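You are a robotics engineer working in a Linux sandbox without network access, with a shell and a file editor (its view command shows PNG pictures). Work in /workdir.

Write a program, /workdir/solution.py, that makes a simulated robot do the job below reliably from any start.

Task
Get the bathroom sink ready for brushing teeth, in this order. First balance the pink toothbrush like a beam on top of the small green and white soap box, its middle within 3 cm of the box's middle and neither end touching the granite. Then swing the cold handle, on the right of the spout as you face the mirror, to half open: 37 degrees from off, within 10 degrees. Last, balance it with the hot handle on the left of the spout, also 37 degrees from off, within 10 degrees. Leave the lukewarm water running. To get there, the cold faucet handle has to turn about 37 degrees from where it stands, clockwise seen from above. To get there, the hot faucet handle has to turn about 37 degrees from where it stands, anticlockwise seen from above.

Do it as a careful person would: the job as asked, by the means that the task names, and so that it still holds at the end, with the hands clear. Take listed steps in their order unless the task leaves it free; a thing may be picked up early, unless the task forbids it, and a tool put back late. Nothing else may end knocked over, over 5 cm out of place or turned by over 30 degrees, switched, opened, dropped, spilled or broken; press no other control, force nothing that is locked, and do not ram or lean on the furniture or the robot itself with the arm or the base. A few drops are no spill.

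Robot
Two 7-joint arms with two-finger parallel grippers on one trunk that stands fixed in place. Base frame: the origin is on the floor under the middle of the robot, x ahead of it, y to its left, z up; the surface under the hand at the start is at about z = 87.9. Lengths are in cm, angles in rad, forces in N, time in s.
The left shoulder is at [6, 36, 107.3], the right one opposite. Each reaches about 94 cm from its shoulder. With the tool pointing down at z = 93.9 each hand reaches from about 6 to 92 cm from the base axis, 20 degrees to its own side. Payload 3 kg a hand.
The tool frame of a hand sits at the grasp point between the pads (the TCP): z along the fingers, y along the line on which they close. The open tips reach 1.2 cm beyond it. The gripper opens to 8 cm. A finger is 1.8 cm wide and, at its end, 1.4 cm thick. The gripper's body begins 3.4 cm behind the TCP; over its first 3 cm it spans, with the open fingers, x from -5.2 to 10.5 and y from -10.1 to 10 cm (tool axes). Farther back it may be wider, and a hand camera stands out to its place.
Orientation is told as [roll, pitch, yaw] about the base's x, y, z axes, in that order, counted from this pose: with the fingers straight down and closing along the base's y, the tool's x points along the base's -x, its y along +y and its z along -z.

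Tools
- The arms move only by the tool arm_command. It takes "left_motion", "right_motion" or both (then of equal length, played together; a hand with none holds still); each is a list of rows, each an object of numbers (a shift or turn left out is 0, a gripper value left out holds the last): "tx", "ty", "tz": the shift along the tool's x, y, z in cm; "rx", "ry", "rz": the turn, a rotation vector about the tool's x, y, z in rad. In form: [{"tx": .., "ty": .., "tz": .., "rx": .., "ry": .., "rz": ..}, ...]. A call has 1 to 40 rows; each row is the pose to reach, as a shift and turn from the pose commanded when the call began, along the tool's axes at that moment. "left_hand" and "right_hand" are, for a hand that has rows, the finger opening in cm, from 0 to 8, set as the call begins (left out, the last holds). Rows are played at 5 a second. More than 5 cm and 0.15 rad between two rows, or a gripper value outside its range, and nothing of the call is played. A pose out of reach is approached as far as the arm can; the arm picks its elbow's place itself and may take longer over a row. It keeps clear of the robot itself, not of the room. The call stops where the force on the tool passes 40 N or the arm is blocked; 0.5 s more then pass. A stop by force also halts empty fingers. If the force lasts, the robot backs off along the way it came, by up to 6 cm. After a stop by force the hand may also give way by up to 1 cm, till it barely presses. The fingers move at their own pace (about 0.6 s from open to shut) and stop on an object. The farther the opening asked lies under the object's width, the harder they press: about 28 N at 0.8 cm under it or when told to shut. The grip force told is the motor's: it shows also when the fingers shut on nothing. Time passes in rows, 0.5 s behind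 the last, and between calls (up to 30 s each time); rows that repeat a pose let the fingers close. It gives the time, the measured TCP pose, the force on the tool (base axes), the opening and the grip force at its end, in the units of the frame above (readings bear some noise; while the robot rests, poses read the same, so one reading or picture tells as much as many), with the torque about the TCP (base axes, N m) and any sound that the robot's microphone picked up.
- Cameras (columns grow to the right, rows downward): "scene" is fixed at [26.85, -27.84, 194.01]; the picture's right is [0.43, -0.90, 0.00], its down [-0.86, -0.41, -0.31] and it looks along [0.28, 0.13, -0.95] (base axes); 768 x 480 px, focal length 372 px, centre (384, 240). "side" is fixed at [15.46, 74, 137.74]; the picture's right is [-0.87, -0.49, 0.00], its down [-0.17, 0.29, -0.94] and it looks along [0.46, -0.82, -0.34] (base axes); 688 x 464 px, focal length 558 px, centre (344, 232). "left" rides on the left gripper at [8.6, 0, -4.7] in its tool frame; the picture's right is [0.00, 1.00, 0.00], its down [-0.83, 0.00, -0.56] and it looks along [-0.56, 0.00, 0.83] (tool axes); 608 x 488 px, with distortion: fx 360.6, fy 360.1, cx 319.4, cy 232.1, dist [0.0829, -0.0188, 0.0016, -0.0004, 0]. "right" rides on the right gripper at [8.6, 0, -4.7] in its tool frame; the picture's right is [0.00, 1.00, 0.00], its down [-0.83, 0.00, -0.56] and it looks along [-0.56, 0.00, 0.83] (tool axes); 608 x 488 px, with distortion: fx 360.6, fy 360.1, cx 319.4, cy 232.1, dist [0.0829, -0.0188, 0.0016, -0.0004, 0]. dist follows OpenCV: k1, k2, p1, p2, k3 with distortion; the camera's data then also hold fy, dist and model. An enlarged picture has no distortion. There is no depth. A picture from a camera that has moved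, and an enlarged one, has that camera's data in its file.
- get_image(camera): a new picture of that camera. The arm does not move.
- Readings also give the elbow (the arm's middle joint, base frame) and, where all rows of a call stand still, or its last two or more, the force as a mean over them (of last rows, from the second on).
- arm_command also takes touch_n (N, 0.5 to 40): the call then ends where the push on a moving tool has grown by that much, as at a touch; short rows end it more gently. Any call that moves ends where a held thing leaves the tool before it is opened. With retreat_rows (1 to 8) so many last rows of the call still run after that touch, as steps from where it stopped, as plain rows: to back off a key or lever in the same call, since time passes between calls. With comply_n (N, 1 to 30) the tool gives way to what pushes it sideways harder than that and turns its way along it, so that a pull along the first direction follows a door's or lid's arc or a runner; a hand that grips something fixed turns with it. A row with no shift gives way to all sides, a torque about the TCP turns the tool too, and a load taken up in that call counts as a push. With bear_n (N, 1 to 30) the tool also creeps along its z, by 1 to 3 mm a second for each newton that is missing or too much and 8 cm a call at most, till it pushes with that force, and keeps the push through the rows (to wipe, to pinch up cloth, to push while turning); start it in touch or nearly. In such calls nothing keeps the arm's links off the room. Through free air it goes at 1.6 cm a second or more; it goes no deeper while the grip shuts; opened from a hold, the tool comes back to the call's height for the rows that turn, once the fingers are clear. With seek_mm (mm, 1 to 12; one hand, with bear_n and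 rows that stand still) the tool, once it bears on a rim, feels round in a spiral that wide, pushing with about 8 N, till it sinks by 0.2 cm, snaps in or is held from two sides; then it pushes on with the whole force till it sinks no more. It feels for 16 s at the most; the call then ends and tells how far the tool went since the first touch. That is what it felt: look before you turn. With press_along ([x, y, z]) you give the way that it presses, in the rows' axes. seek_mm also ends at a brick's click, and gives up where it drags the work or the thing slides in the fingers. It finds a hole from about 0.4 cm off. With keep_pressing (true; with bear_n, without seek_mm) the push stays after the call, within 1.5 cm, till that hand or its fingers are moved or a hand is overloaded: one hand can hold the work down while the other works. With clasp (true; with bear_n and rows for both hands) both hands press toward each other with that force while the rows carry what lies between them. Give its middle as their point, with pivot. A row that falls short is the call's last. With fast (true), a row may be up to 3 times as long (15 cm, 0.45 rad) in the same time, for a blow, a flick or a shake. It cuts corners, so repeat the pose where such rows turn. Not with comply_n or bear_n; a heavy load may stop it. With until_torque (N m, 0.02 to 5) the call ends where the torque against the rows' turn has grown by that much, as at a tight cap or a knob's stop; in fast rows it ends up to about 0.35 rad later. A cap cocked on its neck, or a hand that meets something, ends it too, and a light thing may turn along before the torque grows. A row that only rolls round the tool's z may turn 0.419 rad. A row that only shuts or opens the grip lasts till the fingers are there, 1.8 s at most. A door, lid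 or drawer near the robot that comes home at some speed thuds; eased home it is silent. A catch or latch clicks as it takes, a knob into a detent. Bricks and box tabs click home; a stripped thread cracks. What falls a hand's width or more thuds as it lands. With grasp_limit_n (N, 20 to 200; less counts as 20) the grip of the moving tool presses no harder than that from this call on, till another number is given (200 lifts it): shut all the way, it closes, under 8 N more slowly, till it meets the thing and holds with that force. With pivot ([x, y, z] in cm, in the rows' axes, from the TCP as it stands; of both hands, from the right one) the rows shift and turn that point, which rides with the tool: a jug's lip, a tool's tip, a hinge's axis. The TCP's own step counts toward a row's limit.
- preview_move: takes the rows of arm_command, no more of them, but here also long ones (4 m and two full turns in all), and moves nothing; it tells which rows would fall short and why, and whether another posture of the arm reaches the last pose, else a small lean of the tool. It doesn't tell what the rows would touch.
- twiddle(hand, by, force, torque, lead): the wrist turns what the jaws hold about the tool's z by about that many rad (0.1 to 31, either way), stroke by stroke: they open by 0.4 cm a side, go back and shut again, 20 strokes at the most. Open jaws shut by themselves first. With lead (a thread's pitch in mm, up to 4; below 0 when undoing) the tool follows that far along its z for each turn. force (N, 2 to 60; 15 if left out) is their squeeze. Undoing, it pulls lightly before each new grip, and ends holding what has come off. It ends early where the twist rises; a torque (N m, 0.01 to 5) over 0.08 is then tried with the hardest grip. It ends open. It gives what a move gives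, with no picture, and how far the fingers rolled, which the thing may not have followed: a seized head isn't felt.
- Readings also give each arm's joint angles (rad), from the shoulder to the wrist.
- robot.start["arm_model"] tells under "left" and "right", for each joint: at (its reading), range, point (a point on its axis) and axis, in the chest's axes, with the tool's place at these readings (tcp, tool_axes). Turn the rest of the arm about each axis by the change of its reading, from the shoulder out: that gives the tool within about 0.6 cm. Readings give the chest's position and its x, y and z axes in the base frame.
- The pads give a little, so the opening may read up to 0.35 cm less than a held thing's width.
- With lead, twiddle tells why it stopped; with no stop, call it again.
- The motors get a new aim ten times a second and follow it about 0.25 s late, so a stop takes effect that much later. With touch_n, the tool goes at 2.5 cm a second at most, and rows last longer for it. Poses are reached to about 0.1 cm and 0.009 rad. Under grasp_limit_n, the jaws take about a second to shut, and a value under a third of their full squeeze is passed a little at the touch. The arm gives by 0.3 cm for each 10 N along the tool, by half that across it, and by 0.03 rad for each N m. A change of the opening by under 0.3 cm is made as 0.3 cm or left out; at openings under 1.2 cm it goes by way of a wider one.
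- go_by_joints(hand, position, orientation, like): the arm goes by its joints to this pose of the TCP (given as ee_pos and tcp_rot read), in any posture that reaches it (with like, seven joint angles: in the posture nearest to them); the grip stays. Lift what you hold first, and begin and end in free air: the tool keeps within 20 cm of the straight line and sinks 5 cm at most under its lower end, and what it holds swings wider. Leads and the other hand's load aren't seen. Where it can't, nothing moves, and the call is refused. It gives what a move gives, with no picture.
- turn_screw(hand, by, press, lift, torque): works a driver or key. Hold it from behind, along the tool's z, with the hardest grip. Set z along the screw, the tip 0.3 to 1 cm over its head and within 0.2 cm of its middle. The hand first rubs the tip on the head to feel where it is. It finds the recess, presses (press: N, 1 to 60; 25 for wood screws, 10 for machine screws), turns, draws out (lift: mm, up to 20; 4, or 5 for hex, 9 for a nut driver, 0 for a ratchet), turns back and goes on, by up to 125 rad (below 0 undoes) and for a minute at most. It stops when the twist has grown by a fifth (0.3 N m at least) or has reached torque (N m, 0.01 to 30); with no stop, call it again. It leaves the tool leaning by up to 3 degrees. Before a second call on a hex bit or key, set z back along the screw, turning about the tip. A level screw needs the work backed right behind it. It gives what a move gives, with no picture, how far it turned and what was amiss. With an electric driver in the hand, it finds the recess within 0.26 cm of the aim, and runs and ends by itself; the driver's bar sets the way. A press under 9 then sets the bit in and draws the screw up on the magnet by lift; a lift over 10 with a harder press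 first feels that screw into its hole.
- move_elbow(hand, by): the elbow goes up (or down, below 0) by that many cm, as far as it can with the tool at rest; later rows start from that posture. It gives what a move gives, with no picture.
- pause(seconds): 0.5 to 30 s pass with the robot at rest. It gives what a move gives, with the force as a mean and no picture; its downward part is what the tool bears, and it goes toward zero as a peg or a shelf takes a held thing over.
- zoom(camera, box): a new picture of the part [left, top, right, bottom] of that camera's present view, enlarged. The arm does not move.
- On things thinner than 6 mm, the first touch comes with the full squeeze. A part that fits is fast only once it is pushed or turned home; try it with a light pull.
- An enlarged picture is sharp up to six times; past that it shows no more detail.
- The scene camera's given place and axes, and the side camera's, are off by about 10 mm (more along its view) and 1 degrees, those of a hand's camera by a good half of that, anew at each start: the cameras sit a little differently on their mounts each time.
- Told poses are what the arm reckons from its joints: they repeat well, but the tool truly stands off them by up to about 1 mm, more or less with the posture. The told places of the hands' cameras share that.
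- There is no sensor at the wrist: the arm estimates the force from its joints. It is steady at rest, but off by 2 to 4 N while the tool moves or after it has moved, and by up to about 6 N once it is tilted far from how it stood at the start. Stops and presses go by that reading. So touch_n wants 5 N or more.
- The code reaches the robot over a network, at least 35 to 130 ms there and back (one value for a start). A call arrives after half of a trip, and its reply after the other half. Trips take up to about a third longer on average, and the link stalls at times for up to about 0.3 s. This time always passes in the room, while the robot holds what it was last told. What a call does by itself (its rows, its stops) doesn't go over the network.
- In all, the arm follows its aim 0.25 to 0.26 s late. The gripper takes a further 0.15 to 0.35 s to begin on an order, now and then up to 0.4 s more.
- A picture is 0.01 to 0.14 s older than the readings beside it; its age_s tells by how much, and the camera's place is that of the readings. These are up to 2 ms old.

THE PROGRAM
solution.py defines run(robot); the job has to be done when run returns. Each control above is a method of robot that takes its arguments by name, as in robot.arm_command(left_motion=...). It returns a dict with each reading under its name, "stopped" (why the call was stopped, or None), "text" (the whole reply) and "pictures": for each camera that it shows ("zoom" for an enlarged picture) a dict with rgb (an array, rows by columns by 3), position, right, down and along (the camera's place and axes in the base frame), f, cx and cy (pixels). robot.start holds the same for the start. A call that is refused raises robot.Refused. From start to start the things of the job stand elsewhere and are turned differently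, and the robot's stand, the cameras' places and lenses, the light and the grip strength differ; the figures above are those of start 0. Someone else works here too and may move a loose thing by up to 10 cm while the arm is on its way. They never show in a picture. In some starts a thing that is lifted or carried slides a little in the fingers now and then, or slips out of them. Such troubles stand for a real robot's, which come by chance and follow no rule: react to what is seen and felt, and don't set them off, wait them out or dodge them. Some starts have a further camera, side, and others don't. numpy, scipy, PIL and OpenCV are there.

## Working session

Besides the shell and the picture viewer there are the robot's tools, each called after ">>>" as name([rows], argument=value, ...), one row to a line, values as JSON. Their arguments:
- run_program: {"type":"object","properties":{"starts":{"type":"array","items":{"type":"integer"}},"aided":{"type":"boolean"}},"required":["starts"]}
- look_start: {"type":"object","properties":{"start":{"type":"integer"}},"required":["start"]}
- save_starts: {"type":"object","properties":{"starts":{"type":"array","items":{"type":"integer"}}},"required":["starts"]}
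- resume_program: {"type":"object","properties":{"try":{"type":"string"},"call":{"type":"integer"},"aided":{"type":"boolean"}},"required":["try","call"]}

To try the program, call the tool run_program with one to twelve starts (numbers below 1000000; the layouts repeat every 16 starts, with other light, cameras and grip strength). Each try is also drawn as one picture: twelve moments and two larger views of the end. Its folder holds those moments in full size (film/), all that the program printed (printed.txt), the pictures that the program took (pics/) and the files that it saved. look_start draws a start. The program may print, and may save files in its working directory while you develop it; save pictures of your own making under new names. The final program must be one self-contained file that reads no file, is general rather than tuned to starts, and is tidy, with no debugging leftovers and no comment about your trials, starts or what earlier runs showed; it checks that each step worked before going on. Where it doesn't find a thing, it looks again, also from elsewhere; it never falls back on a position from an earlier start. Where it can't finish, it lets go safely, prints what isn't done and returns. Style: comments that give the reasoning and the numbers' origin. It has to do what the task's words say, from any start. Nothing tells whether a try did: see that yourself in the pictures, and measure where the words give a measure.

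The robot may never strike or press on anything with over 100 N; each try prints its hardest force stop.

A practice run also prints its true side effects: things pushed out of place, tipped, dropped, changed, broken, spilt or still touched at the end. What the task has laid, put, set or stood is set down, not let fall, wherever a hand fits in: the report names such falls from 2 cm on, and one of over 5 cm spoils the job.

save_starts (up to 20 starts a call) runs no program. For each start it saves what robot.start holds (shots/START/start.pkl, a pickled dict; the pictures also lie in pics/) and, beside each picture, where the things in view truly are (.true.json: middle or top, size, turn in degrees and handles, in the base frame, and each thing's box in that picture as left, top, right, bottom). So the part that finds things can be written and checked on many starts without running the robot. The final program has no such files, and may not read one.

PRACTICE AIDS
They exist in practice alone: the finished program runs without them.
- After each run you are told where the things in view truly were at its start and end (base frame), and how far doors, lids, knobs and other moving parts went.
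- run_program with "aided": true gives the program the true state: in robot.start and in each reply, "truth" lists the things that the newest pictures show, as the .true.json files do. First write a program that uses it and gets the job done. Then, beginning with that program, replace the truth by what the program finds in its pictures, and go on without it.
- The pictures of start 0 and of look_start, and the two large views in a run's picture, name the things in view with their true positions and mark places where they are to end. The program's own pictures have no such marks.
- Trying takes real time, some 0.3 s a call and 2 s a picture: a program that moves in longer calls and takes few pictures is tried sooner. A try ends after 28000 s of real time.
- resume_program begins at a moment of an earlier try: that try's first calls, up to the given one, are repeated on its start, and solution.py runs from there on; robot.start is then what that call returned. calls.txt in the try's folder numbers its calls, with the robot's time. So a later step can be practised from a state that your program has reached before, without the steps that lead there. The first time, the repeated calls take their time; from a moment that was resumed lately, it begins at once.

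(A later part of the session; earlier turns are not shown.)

>>> run_program(starts=[1600,1601,1602,1603,1604,1605,1606,1607])

```text
start 1600: the program ran to its end; ended at 232 s after 151 calls; force stops 0; side effects: none; picture: runs/020_start1600/film.png
truly, at the start (base frame, cm): pink toothbrush middle [45.1, -45.8, 88.6], turned 180.0 degrees; bar soap box middle [76.4, -39.8, 89.5], turned -61.0 degrees; cold faucet handle middle [77.7, 16.2, 94.4], turned to 0.0 degrees (shut 0.0, open 75.0); hot faucet handle middle [77.7, 28.9, 94.4], turned to 0.0 degrees (shut 0.0, open 75.0); tall plastic cup middle [71.5, -12.6, 96.3], turned -125.0 degrees; mini hair clip middle [60.0, -14.4, 88.4], turned -170.0 degrees; mini hair clip jaw middle [60.0, -14.0, 88.4], turned to -0.0 degrees (shut 0.0, open 55.0); orange washcloth middle [43.5, -17.3, 89.0], its own corners [[52.5, -7.1, 88.2], [50.9, -6.8, 88.7], [50.9, -6.5, 89.3], [52.6, -8.7, 89.7]], 27% lying open; mini hair clip middle [56.9, -9.4, 88.4], turned -110.0 degrees; mini hair clip jaw middle [56.5, -9.3, 88.4], turned to -0.0 degrees (shut 0.0, open 55.0); bathroom spray trigger middle [64.4, 51.7, 108.7], turned to -0.0 degrees (shut 0.0, open 22.0); blue soap pump middle [74.7, 7.1, 107.2], slid to -0.0 (shut 0.0, open 1.3); lilac soap pump middle [78.4, -2.1, 104.4], slid to -0.0 (shut 0.0, open 1.3); sink drain lift rod middle [80.9, 22.6, 95.1], slid to -0.0 (shut 0.0, open 2.4); blue soap bottle middle [75.2, 6.5, 96.1], turned -145.0 degrees; bathroom spray middle [66.3, 55.0, 100.9], turned -30.0 degrees
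truly, at the end (base frame, cm): pink toothbrush middle [75.0, -39.8, 91.8], turned 140.0 degrees; bar soap box middle [76.4, -39.8, 89.5], turned -61.0 degrees; cold faucet handle middle [77.0, 16.5, 94.4], turned to 38.4 degrees (shut 0.0, open 75.0); hot faucet handle middle [77.0, 28.7, 94.4], turned to 37.6 degrees (shut 0.0, open 75.0); orange washcloth middle [43.5, -17.3, 89.0], its own corners [[52.5, -7.1, 88.2], [50.9, -6.8, 88.7], [50.9, -6.5, 89.3], [52.6, -8.7, 89.7]], 27% lying open; bathroom spray trigger middle [64.4, 51.7, 108.7], turned to -0.0 degrees (shut 0.0, open 22.0); paper towel roll middle [63.4, -61.4, 102.3], turned 180.0 degrees
truly, parts that move: cold faucet handle turns from 0 (shut) to 75 (open) degrees: 0 at the start, 0 to 38.4 on the way, 38.4 at the end; hot faucet handle turns from 0 (shut) to 75 (open) degrees: 0 at the start, 0 to 37.6 on the way, 37.6 at the end; mini hair clip jaw turns from 0 (shut) to 55 (open) degrees: -0 at the start, -0 to -0 on the way, -0 at the end; mini hair clip jaw turns from 0 (shut) to 55 (open) degrees: -0 at the start, -0 to -0 on the way, -0 at the end; bathroom spray trigger turns from 0 (shut) to 22 (open) degrees: -0 at the start, -0 to -0 on the way, -0 at the end; blue soap pump slides from 0 (shut) to 13 (open) mm: -0 at the start, -0 to -0 on the way, -0 at the end; lilac soap pump slides from 0 (shut) to 13 (open) mm: -0 at the start, -0 to -0 on the way, -0 at the end; sink drain lift rod slides from 0 (shut) to 24 (open) mm: -0 at the start, -0 to -0 on the way, -0 at the end

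start 1601: the program ran to its end; ended at 175 s after 113 calls; force stops 0; side effects: none; picture: runs/020_start1601/film.png
truly, at the start (base frame, cm): pink toothbrush middle [44.5, -35.9, 88.6], turned 180.0 degrees; bar soap box middle [58.9, -34.6, 89.5], turned 98.0 degrees; cold faucet handle middle [72.7, 21.2, 94.4], turned to 0.0 degrees (shut 0.0, open 75.0); hot faucet handle middle [72.7, 34.0, 94.4], turned to 0.0 degrees (shut 0.0, open 75.0); tall plastic cup middle [66.5, -7.6, 96.3], turned -125.0 degrees; bathroom spray trigger middle [59.4, 56.7, 108.7], turned to -0.0 degrees (shut 0.0, open 22.0); blue soap pump middle [69.8, 12.1, 107.2], slid to -0.0 (shut 0.0, open 1.3); lilac soap pump middle [73.4, 2.9, 104.4], slid to -0.0 (shut 0.0, open 1.3); sink drain lift rod middle [75.9, 27.6, 95.1], slid to -0.0 (shut 0.0, open 2.4); mini hair clip middle [55.0, -9.4, 88.4], turned -170.0 degrees; mini hair clip jaw middle [55.0, -9.0, 88.4], turned to -0.0 degrees (shut 0.0, open 55.0); bathroom spray middle [61.3, 60.0, 100.9], turned -30.0 degrees; lilac soap bottle middle [74.0, 2.4, 94.7], turned -130.0 degrees; blue soap bottle middle [70.2, 11.5, 96.1], turned -145.0 degrees; wipes tub lid middle [50.7, 67.7, 109.4], turned to -0.0 degrees (shut 0.0, open 120.0); orange washcloth middle [38.5, -12.3, 89.0], its own corners [[47.5, -2.1, 88.2], [45.9, -1.8, 88.7], [45.9, -1.5, 89.3], [47.6, -3.7, 89.7]], 27% lying open
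truly, at the end (base frame, cm): pink toothbrush middle [58.9, -34.4, 91.8], turned -180.0 degrees; bar soap box middle [58.9, -34.6, 89.5], turned 98.0 degrees; cold faucet handle middle [72.0, 21.5, 94.4], turned to 38.5 degrees (shut 0.0, open 75.0); hot faucet handle middle [72.1, 33.7, 94.4], turned to 35.9 degrees (shut 0.0, open 75.0); bathroom spray trigger middle [59.4, 56.7, 108.7], turned to -0.0 degrees (shut 0.0, open 22.0); paper towel roll middle [58.4, -56.4, 102.3], turned 180.0 degrees; wipes tub lid middle [50.7, 67.7, 109.4], turned to -0.0 degrees (shut 0.0, open 120.0); orange washcloth middle [38.5, -12.3, 89.0], its own corners [[47.5, -2.1, 88.2], [45.9, -1.8, 88.7], [45.9, -1.5, 89.3], [47.6, -3.7, 89.7]], 27% lying open; paper towel stand middle [58.4, -56.4, 104.0], turned -145.0 degrees; wipes tub middle [50.8, 67.7, 98.4], turned -80.0 degrees; blue soap pump middle [69.8, 12.1, 107.2], slid to -0.0 (shut 0.0, open 1.3)
truly, parts that move: cold faucet handle turns from 0 (shut) to 75 (open) degrees: 0 at the start, 0 to 38.5 on the way, 38.5 at the end; hot faucet handle turns from 0 (shut) to 75 (open) degrees: 0 at the start, 0 to 35.9 on the way, 35.9 at the end; bathroom spray trigger turns from 0 (shut) to 22 (open) degrees: -0 at the start, -0 to -0 on the way, -0 at the end; blue soap pump slides from 0 (shut) to 13 (open) mm: -0 at the start, -0 to -0 on the way, -0 at the end; lilac soap pump slides from 0 (shut) to 13 (open) mm: -0 at the start, -0 to -0 on the way, -0 at the end; sink drain lift rod slides from 0 (shut) to 24 (open) mm: -0 at the start, -0 to -0 on the way, -0 at the end; mini hair clip jaw turns from 0 (shut) to 55 (open) degrees: -0 at the start, -0 to -0 on the way, -0 at the end; wipes tub lid turns from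 0 (shut) to 120 (open) degrees: -0 at the start, -0 to -0 on the way, -0 at the end

start 1602: the program ran to its end; ended at 179 s after 113 calls; force stops 0; side effects: none; picture: runs/020_start1602/film.png
truly, at the start (base frame, cm): pink toothbrush middle [44.6, -37.9, 88.6], turned 180.0 degrees; bar soap box middle [66.7, -36.9, 89.5], turned -70.0 degrees; cold faucet handle middle [72.7, 11.2, 94.4], turned to 0.0 degrees (shut 0.0, open 75.0); hot faucet handle middle [72.7, 24.0, 94.4], turned to 0.0 degrees (shut 0.0, open 75.0); lilac soap pump middle [73.4, -7.1, 104.4], slid to -0.0 (shut 0.0, open 1.3); tall plastic cup middle [66.5, -17.6, 96.3], turned -125.0 degrees; bathroom spray trigger middle [59.4, 46.7, 108.7], turned to -0.0 degrees (shut 0.0, open 22.0); blue soap pump middle [69.7, 2.1, 107.2], slid to -0.0 (shut 0.0, open 1.3); lilac soap bottle middle [74.0, -7.6, 94.7], turned -130.0 degrees; mini hair clip middle [55.0, -19.4, 88.4], turned -170.0 degrees; mini hair clip jaw middle [55.0, -19.0, 88.4], turned to -0.0 degrees (shut 0.0, open 55.0); glass spray trigger middle [71.1, 51.4, 111.5], turned to -0.0 degrees (shut 0.0, open 22.0); blue soap bottle middle [70.2, 1.5, 96.1], turned -145.0 degrees; bathroom spray middle [61.3, 50.0, 100.9], turned -30.0 degrees; sink drain lift rod middle [75.9, 17.6, 95.1], slid to -0.0 (shut 0.0, open 2.4); wipes tub lid middle [50.7, 57.7, 109.4], turned to -0.0 degrees (shut 0.0, open 120.0)
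truly, at the end (base frame, cm): pink toothbrush middle [66.8, -37.1, 91.8], turned 180.0 degrees; bar soap box middle [66.7, -36.9, 89.5], turned -70.0 degrees; cold faucet handle middle [72.0, 11.5, 94.4], turned to 39.6 degrees (shut 0.0, open 75.0); hot faucet handle middle [72.0, 23.7, 94.4], turned to 38.2 degrees (shut 0.0, open 75.0); bathroom spray trigger middle [59.4, 46.7, 108.7], turned to -0.0 degrees (shut 0.0, open 22.0); wipes tub lid middle [50.7, 57.7, 109.4], turned to -0.0 degrees (shut 0.0, open 120.0); orange washcloth middle [38.5, -22.3, 89.0], its own corners [[47.5, -12.1, 88.2], [45.9, -11.8, 88.7], [45.9, -11.5, 89.3], [47.6, -13.7, 89.7]], 27% lying open; wipes tub middle [50.8, 57.7, 98.4], turned -80.0 degrees; mini hair clip middle [55.0, -19.4, 88.4], turned -170.0 degrees; bathroom spray middle [61.3, 50.0, 100.9], turned -30.0 degrees; mini hair clip jaw middle [51.5, -14.2, 88.4], turned to -0.0 degrees (shut 0.0, open 55.0); mini hair clip middle [51.9, -14.4, 88.4], turned -110.0 degrees; glass spray trigger middle [71.1, 51.4, 111.5], turned to -0.0 degrees (shut 0.0, open 22.0); tall plastic cup middle [66.5, -17.6, 96.3], turned -125.0 degrees
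truly, parts that move: cold faucet handle turns from 0 (shut) to 75 (open) degrees: 0 at the start, 0 to 39.6 on the way, 39.6 at the end; hot faucet handle turns from 0 (shut) to 75 (open) degrees: 0 at the start, 0 to 38.2 on the way, 38.2 at the end; lilac soap pump slides from 0 (shut) to 13 (open) mm: -0 at the start, -0 to -0 on the way, -0 at the end; bathroom spray trigger turns from 0 (shut) to 22 (open) degrees: -0 at the start, -0 to -0 on the way, -0 at the end; blue soap pump slides from 0 (shut) to 13 (open) mm: -0 at the start, -0 to -0 on the way, -0 at the end; mini hair clip jaw turns from 0 (shut) to 55 (open) degrees: -0 at the start, -0 to -0 on the way, -0 at the end; glass spray trigger turns from 0 (shut) to 22 (open) degrees: -0 at the start, -0 to -0 on the way, -0 at the end; sink drain lift rod slides from 0 (shut) to 24 (open) mm: -0 at the start, -0 to -0 on the way, -0 at the end

start 1603: the program ran to its end; ended at 173 s after 113 calls; force stops 0; side effects: none; picture: runs/020_start1603/film.png
truly, at the start (base frame, cm): pink toothbrush middle [41.7, -46.4, 88.6], turned 180.0 degrees; bar soap box middle [74.3, -40.7, 89.5], turned -30.0 degrees; cold faucet handle middle [77.7, 16.2, 94.4], turned to 0.0 degrees (shut 0.0, open 75.0); hot faucet handle middle [77.7, 28.9, 94.4], turned to 0.0 degrees (shut 0.0, open 75.0); tall plastic cup middle [71.5, -12.6, 96.3], turned -125.0 degrees; mini hair clip middle [60.0, -14.4, 88.4], turned -170.0 degrees; mini hair clip jaw middle [60.0, -14.0, 88.4], turned to -0.0 degrees (shut 0.0, open 55.0); lilac soap pump middle [78.4, -2.1, 104.4], slid to -0.0 (shut 0.0, open 1.3); mini hair clip middle [56.9, -9.4, 88.4], turned -110.0 degrees; mini hair clip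 jaw middle [56.5, -9.3, 88.4], turned to -0.0 degrees (shut 0.0, open 55.0); orange washcloth middle [43.5, -17.3, 89.0], its own corners [[52.5, -7.1, 88.2], [50.9, -6.8, 88.7], [50.9, -6.5, 89.3], [52.6, -8.7, 89.7]], 27% lying open; blue soap pump middle [74.7, 7.1, 107.2], slid to -0.0 (shut 0.0, open 1.3); lilac soap bottle middle [79.0, -2.6, 94.7], turned -130.0 degrees; sink drain lift rod middle [80.9, 22.6, 95.1], slid to -0.0 (shut 0.0, open 2.4); blue soap bottle middle [75.2, 6.5, 96.1], turned -145.0 degrees; wipes tub lid middle [55.7, 62.7, 109.4], turned to -0.0 degrees (shut 0.0, open 120.0)
truly, at the end (base frame, cm): pink toothbrush middle [73.8, -40.7, 91.8], turned 138.0 degrees; bar soap box middle [74.3, -40.7, 89.5], turned -30.0 degrees; cold faucet handle middle [77.1, 16.4, 94.4], turned to 35.1 degrees (shut 0.0, open 75.0); hot faucet handle middle [77.0, 28.7, 94.4], turned to 38.6 degrees (shut 0.0, open 75.0); orange washcloth middle [43.5, -17.3, 89.0], its own corners [[52.5, -7.1, 88.2], [50.9, -6.8, 88.7], [50.9, -6.5, 89.3], [52.6, -8.7, 89.7]], 27% lying open; bathroom spray trigger middle [64.4, 51.7, 108.7], turned to -0.0 degrees (shut 0.0, open 22.0); paper towel roll middle [63.4, -61.4, 102.3], turned 180.0 degrees
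truly, parts that move: cold faucet handle turns from 0 (shut) to 75 (open) degrees: 0 at the start, 0 to 35.1 on the way, 35.1 at the end; hot faucet handle turns from 0 (shut) to 75 (open) degrees: 0 at the start, 0 to 38.6 on the way, 38.6 at the end; mini hair clip jaw turns from 0 (shut) to 55 (open) degrees: -0 at the start, -0 to -0 on the way, -0 at the end; lilac soap pump slides from 0 (shut) to 13 (open) mm: -0 at the start, -0 to -0 on the way, -0 at the end; mini hair clip jaw turns from 0 (shut) to 55 (open) degrees: -0 at the start, -0 to -0 on the way, -0 at the end; blue soap pump slides from 0 (shut) to 13 (open) mm: -0 at the start, -0 to -0 on the way, -0 at the end; sink drain lift rod slides from 0 (shut) to 24 (open) mm: -0 at the start, -0 to -0 on the way, -0 at the end; wipes tub lid turns from 0 (shut) to 120 (open) degrees: -0 at the start, -0 to -0 on the way, -0 at the end

start 1604: the program ran to its end; ended at 226 s after 144 calls; force stops 0; side effects: none; picture: runs/020_start1604/film.png
truly, at the start (base frame, cm): pink toothbrush middle [42.8, -34.6, 88.6], turned 180.0 degrees; bar soap box middle [62.4, -35.5, 89.5], turned -172.0 degrees; cold faucet handle middle [77.7, 16.2, 94.4], turned to 0.0 degrees (shut 0.0, open 75.0); hot faucet handle middle [77.7, 28.9, 94.4], turned to 0.0 degrees (shut 0.0, open 75.0); lilac soap pump middle [78.4, -2.1, 104.4], slid to -0.0 (shut 0.0, open 1.3); tall plastic cup middle [71.5, -12.6, 96.3], turned -125.0 degrees; blue soap pump middle [74.7, 7.1, 107.2], slid to -0.0 (shut 0.0, open 1.3); bathroom spray trigger middle [64.4, 51.7, 108.7], turned to -0.0 degrees (shut 0.0, open 22.0); lilac soap bottle middle [79.0, -2.6, 94.7], turned -130.0 degrees; mini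 hair clip middle [60.0, -14.4, 88.4], turned -170.0 degrees; mini hair clip jaw middle [60.0, -14.0, 88.4], turned to -0.0 degrees (shut 0.0, open 55.0); wipes tub lid middle [55.7, 62.7, 109.4], turned to -0.0 degrees (shut 0.0, open 120.0); blue soap bottle middle [75.2, 6.5, 96.1], turned -145.0 degrees; bathroom spray middle [66.3, 55.0, 100.9], turned -30.0 degrees; wipes tub middle [55.8, 62.7, 98.4], turned -80.0 degrees; sink drain lift rod middle [80.9, 22.6, 95.1], slid to -0.0 (shut 0.0, open 2.4)
truly, at the end (base frame, cm): pink toothbrush middle [62.3, -35.5, 91.8], turned 178.0 degrees; bar soap box middle [62.4, -35.5, 89.5], turned -172.0 degrees; cold faucet handle middle [77.1, 16.5, 94.4], turned to 35.9 degrees (shut 0.0, open 75.0); hot faucet handle middle [77.0, 28.7, 94.4], turned to 37.4 degrees (shut 0.0, open 75.0); bathroom spray trigger middle [64.4, 51.7, 108.7], turned to -0.0 degrees (shut 0.0, open 22.0); orange washcloth middle [43.5, -17.3, 89.0], its own corners [[52.5, -7.1, 88.2], [50.9, -6.8, 88.7], [50.9, -6.5, 89.3], [52.6, -8.7, 89.7]], 27% lying open; wipes tub lid middle [55.7, 62.7, 109.4], turned to -0.0 degrees (shut 0.0, open 120.0)
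truly, parts that move: cold faucet handle turns from 0 (shut) to 75 (open) degrees: 0 at the start, 0 to 35.9 on the way, 35.9 at the end; hot faucet handle turns from 0 (shut) to 75 (open) degrees: 0 at the start, 0 to 37.4 on the way, 37.4 at the end; lilac soap pump slides from 0 (shut) to 13 (open) mm: -0 at the start, -0 to -0 on the way, -0 at the end; blue soap pump slides from 0 (shut) to 13 (open) mm: -0 at the start, -0 to -0 on the way, -0 at the end; bathroom spray trigger turns from 0 (shut) to 22 (open) degrees: -0 at the start, -0 to -0 on the way, -0 at the end; mini hair clip jaw turns from 0 (shut) to 55 (open) degrees: -0 at the start, -0 to -0 on the way, -0 at the end; wipes tub lid turns from 0 (shut) to 120 (open) degrees: -0 at the start, -0 to -0 on the way, -0 at the end; sink drain lift rod slides from 0 (shut) to 24 (open) mm: -0 at the start, -0 to -0 on the way, -0 at the end

start 1605: the program ran to its end; ended at 176 s after 112 calls; force stops 0; side effects: none; picture: runs/020_start1605/film.png
truly, at the start (base frame, cm): pink toothbrush middle [40.4, -43.3, 88.6], turned 180.0 degrees; bar soap box middle [65.6, -51.2, 89.5], turned 171.0 degrees; cold faucet handle middle [67.7, 6.2, 94.4], turned to 0.0 degrees (shut 0.0, open 75.0); hot faucet handle middle [67.7, 19.0, 94.4], turned to 0.0 degrees (shut 0.0, open 75.0); lilac soap pump middle [68.4, -12.1, 104.4], slid to -0.0 (shut 0.0, open 1.3); blue soap pump middle [64.7, -2.9, 107.2], slid to -0.0 (shut 0.0, open 1.3); tall plastic cup middle [61.5, -22.6, 96.3], turned -125.0 degrees; bathroom spray trigger middle [54.4, 41.8, 108.7], turned to -0.0 degrees (shut 0.0, open 22.0); mini hair clip middle [46.8, -19.4, 88.4], turned -110.0 degrees;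 mini hair clip jaw middle [46.5, -19.2, 88.4], turned to -0.0 degrees (shut 0.0, open 55.0); mini hair clip jaw middle [50.0, -24.0, 88.4], turned to -0.0 degrees (shut 0.0, open 55.0); mini hair clip middle [50.0, -24.4, 88.4], turned -170.0 degrees; sink drain lift rod middle [70.9, 12.6, 95.1], slid to -0.0 (shut 0.0, open 2.4); lilac soap bottle middle [69.0, -12.6, 94.7], turned -130.0 degrees; blue soap bottle middle [65.2, -3.5, 96.1], turned -145.0 degrees; orange washcloth middle [33.5, -27.3, 89.0], its own corners [[42.5, -17.1, 88.2], [40.9, -16.8, 88.7], [40.9, -16.5, 89.3], [42.6, -18.7, 89.7]], 27% lying open
truly, at the end (base frame, cm): pink toothbrush middle [64.4, -51.4, 91.8], turned -144.0 degrees; bar soap box middle [65.6, -51.2, 89.5], turned 171.0 degrees; cold faucet handle middle [67.0, 6.5, 94.4], turned to 36.6 degrees (shut 0.0, open 75.0); hot faucet handle middle [67.0, 18.7, 94.4], turned to 38.0 degrees (shut 0.0, open 75.0); orange washcloth middle [33.5, -27.3, 89.0], its own corners [[42.5, -17.1, 88.2], [40.9, -16.8, 88.7], [40.9, -16.5, 89.3], [42.6, -18.7, 89.7]], 27% lying open; bathroom spray trigger middle [54.4, 41.8, 108.7], turned to -0.0 degrees (shut 0.0, open 22.0); blue soap pump middle [64.7, -2.9, 107.2], slid to -0.0 (shut 0.0, open 1.3); tall plastic cup middle [61.5, -22.6, 96.3], turned -125.0 degrees; mini hair clip middle [50.0, -24.4, 88.4], turned -170.0 degrees; mini hair clip jaw middle [50.0, -24.0, 88.4], turned to -0.0 degrees (shut 0.0, open 55.0); mini hair clip jaw middle [46.5, -19.2, 88.4], turned to -0.0 degrees (shut 0.0, open 55.0); mini hair clip middle [46.8, -19.4, 88.4], turned -110.0 degrees; lilac soap pump middle [68.4, -12.1, 104.4], slid to -0.0 (shut 0.0, open 1.3)
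truly, parts that move: cold faucet handle turns from 0 (shut) to 75 (open) degrees: 0 at the start, 0 to 36.6 on the way, 36.6 at the end; hot faucet handle turns from 0 (shut) to 75 (open) degrees: 0 at the start, 0 to 38 on the way, 38 at the end; lilac soap pump slides from 0 (shut) to 13 (open) mm: -0 at the start, -0 to -0 on the way, -0 at the end; blue soap pump slides from 0 (shut) to 13 (open) mm: -0 at the start, -0 to -0 on the way, -0 at the end; bathroom spray trigger turns from 0 (shut) to 22 (open) degrees: -0 at the start, -0 to -0 on the way, -0 at the end; mini hair clip jaw turns from 0 (shut) to 55 (open) degrees: -0 at the start, -0 to -0 on the way, -0 at the end; mini hair clip jaw turns from 0 (shut) to 55 (open) degrees: -0 at the start, -0 to -0 on the way, -0 at the end; sink drain lift rod slides from 0 (shut) to 24 (open) mm: -0 at the start, -0 to -0 on the way, -0 at the end

start 1606: the program ran to its end; ended at 217 s after 142 calls; force stops 0; side effects: none; picture: runs/020_start1606/film.png
truly, at the start (base frame, cm): pink toothbrush middle [33.1, -46.9, 88.6], turned 180.0 degrees; bar soap box middle [64.6, -41.7, 89.5], turned -60.0 degrees; cold faucet handle middle [67.7, 16.2, 94.4], turned to 0.0 degrees (shut 0.0, open 75.0); hot faucet handle middle [67.7, 29.0, 94.4], turned to 0.0 degrees (shut 0.0, open 75.0); bathroom spray trigger middle [54.4, 51.8, 108.7], turned to -0.0 degrees (shut 0.0, open 22.0); blue soap pump middle [64.7, 7.1, 107.2], slid to -0.0 (shut 0.0, open 1.3); sink drain lift rod middle [70.9, 22.6, 95.1], slid to -0.0 (shut 0.0, open 2.4); lilac soap pump middle [68.4, -2.1, 104.4], slid to -0.0 (shut 0.0, open 1.3); tall plastic cup middle [61.5, -12.6, 96.3], turned -125.0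 degrees; bathroom spray middle [56.3, 55.0, 100.9], turned -30.0 degrees; mini hair clip middle [46.9, -9.4, 88.4], turned -110.0 degrees; mini hair clip jaw middle [46.5, -9.2, 88.4], turned to -0.0 degrees (shut 0.0, open 55.0); mini hair clip jaw middle [50.0, -14.0, 88.4], turned to -0.0 degrees (shut 0.0, open 55.0); mini hair clip middle [50.0, -14.4, 88.4], turned -170.0 degrees; blue soap bottle middle [65.2, 6.5, 96.1], turned -145.0 degrees; orange washcloth middle [33.5, -17.3, 89.0], its own corners [[42.5, -7.1, 88.2], [40.9, -6.8, 88.7], [40.9, -6.5, 89.3], [42.6, -8.7, 89.7]], 27% lying open
truly, at the end (base frame, cm): pink toothbrush middle [63.8, -41.6, 91.8], turned -138.0 degrees; bar soap box middle [64.6, -41.7, 89.5], turned -60.0 degrees; cold faucet handle middle [67.0, 16.5, 94.4], turned to 37.3 degrees (shut 0.0, open 75.0); hot faucet handle middle [67.0, 28.7, 94.4], turned to 37.8 degrees (shut 0.0, open 75.0); bathroom spray trigger middle [54.4, 51.8, 108.7], turned to -0.0 degrees (shut 0.0, open 22.0); orange washcloth middle [33.5, -17.3, 89.0], its own corners [[42.5, -7.1, 88.2], [40.9, -6.8, 88.7], [40.9, -6.5, 89.3], [42.6, -8.7, 89.7]], 27% lying open; tall plastic cup middle [61.5, -12.6, 96.3], turned -125.0 degrees; mini hair clip middle [50.0, -14.4, 88.4], turned -170.0 degrees; mini hair clip jaw middle [50.0, -14.0, 88.4], turned to -0.0 degrees (shut 0.0, open 55.0); blue soap pump middle [64.7, 7.1, 107.2], slid to -0.0 (shut 0.0, open 1.3); mini hair clip jaw middle [46.5, -9.2, 88.4], turned to -0.0 degrees (shut 0.0, open 55.0); mini hair clip middle [46.9, -9.4, 88.4], turned -110.0 degrees; bathroom spray middle [56.3, 55.0, 100.9], turned -30.0 degrees; wipes tub middle [45.8, 62.7, 98.4], turned -80.0 degrees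; lilac soap pump middle [68.4, -2.1, 104.4], slid to -0.0 (shut 0.0, open 1.3)
truly, parts that move: cold faucet handle turns from 0 (shut) to 75 (open) degrees: 0 at the start, 0 to 37.3 on the way, 37.3 at the end; hot faucet handle turns from 0 (shut) to 75 (open) degrees: 0 at the start, 0 to 37.8 on the way, 37.8 at the end; bathroom spray trigger turns from 0 (shut) to 22 (open) degrees: -0 at the start, -0 to -0 on the way, -0 at the end; blue soap pump slides from 0 (shut) to 13 (open) mm: -0 at the start, -0 to -0 on the way, -0 at the end; sink drain lift rod slides from 0 (shut) to 24 (open) mm: -0 at the start, -0 to -0 on the way, -0 at the end; lilac soap pump slides from 0 (shut) to 13 (open) mm: -0 at the start, -0 to -0 on the way, -0 at the end; mini hair clip jaw turns from 0 (shut) to 55 (open) degrees: -0 at the start, -0 to -0 on the way, -0 at the end; mini hair clip jaw turns from 0 (shut) to 55 (open) degrees: -0 at the start, -0 to -0 on the way, -0 at the end

start 1607: the program ran to its end; ended at 223 s after 143 calls; force stops 0; side effects: none; picture: runs/020_start1607/film.png
truly, at the start (base frame, cm): pink toothbrush middle [34.5, -48.0, 88.6], turned 180.0 degrees; bar soap box middle [62.3, -37.5, 89.5], turned 46.0 degrees; cold faucet handle middle [67.7, 16.2, 94.4], turned to 0.0 degrees (shut 0.0, open 75.0); hot faucet handle middle [67.7, 29.0, 94.4], turned to 0.0 degrees (shut 0.0, open 75.0); lilac soap pump middle [68.4, -2.1, 104.4], slid to -0.0 (shut 0.0, open 1.3); blue soap pump middle [64.7, 7.1, 107.2], slid to -0.0 (shut 0.0, open 1.3); tall plastic cup middle [61.5, -12.6, 96.3], turned -125.0 degrees; sink drain lift rod middle [70.9, 22.6, 95.1], slid to -0.0 (shut 0.0, open 2.4);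 mini hair clip middle [50.0, -14.4, 88.4], turned -170.0 degrees; mini hair clip jaw middle [50.0, -14.0, 88.4], turned to -0.0 degrees (shut 0.0, open 55.0); lilac soap bottle middle [69.0, -2.6, 94.7], turned -130.0 degrees; blue soap bottle middle [65.2, 6.5, 96.1], turned -145.0 degrees; mini hair clip middle [46.9, -9.4, 88.4], turned -110.0 degrees; mini hair clip jaw middle [46.5, -9.2, 88.4], turned to -0.0 degrees (shut 0.0, open 55.0); bathroom spray middle [56.3, 55.0, 100.9], turned -30.0 degrees; orange washcloth middle [33.5, -17.3, 89.0], its own corners [[42.5, -7.1, 88.2], [40.9, -6.8, 88.7], [40.9, -6.5, 89.3], [42.6, -8.7, 89.7]], 27% lying open
truly, at the end (base frame, cm): pink toothbrush middle [62.3, -37.5, 91.8], turned 149.0 degrees; bar soap box middle [62.3, -37.5, 89.5], turned 46.0 degrees; cold faucet handle middle [67.0, 16.5, 94.4], turned to 38.4 degrees (shut 0.0, open 75.0); hot faucet handle middle [67.0, 28.7, 94.4], turned to 38.3 degrees (shut 0.0, open 75.0); orange washcloth middle [33.5, -17.3, 89.0], its own corners [[42.5, -7.1, 88.2], [40.9, -6.8, 88.7], [40.9, -6.5, 89.3], [42.6, -8.7, 89.7]], 27% lying open; blue soap pump middle [64.7, 7.1, 107.2], slid to -0.0 (shut 0.0, open 1.3); mini hair clip middle [50.0, -14.4, 88.4], turned -170.0 degrees; tall plastic cup middle [61.5, -12.6, 96.3], turned -125.0 degrees; mini hair clip jaw middle [50.0, -14.0, 88.4], turned to -0.0 degrees (shut 0.0, open 55.0); mini hair clip jaw middle [46.5, -9.2, 88.4], turned to -0.0 degrees (shut 0.0, open 55.0); mini hair clip middle [46.9, -9.4, 88.4], turned -110.0 degrees; paper towel roll middle [53.4, -61.4, 102.3], turned 180.0 degrees; bathroom spray middle [56.3, 55.0, 100.9], turned -30.0 degrees
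truly, parts that move: cold faucet handle turns from 0 (shut) to 75 (open) degrees: 0 at the start, 0 to 38.4 on the way, 38.4 at the end; hot faucet handle turns from 0 (shut) to 75 (open) degrees: 0 at the start, 0 to 38.3 on the way, 38.3 at the end; lilac soap pump slides from 0 (shut) to 13 (open) mm: -0 at the start, -0 to -0 on the way, -0 at the end; blue soap pump slides from 0 (shut) to 13 (open) mm: -0 at the start, -0 to -0 on the way, -0 at the end; sink drain lift rod slides from 0 (shut) to 24 (open) mm: -0 at the start, -0 to -0 on the way, -0 at the end; mini hair clip jaw turns from 0 (shut) to 55 (open) degrees: -0 at the start, -0 to -0 on the way, -0 at the end; mini hair clip jaw turns from 0 (shut) to 55 (open) degrees: -0 at the start, -0 to -0 on the way, -0 at the end; mini hair clip jaw turns from 0 (shut) to 55 (open) degrees: -0 at the start, -0 to -0 on the way, -0 at the end
```

```bash
cd /workdir; cat build.sh; ls src; grep -n "minimize" -r src; wc -l solution.py
```

```text
cd /workdir; cat src/*.py > solution.py; python3 -m pyflakes solution.py 2>/dev/null
[ "$1" = dev ] && cat dev/appendix.py >> solution.py
python3 -c "import solution"; wc -l solution.py
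00_head.py
05_const.py
10_geom.py
20_view.py
30_room.py
40_find.py
45_obst.py
50_tap.py
60_arm.py
70_plan.py
80_brush.py
85_lever.py
90_run.py
src/00_head.py:14:from scipy.optimize import least_squares, minimize
1104 solution.py
```

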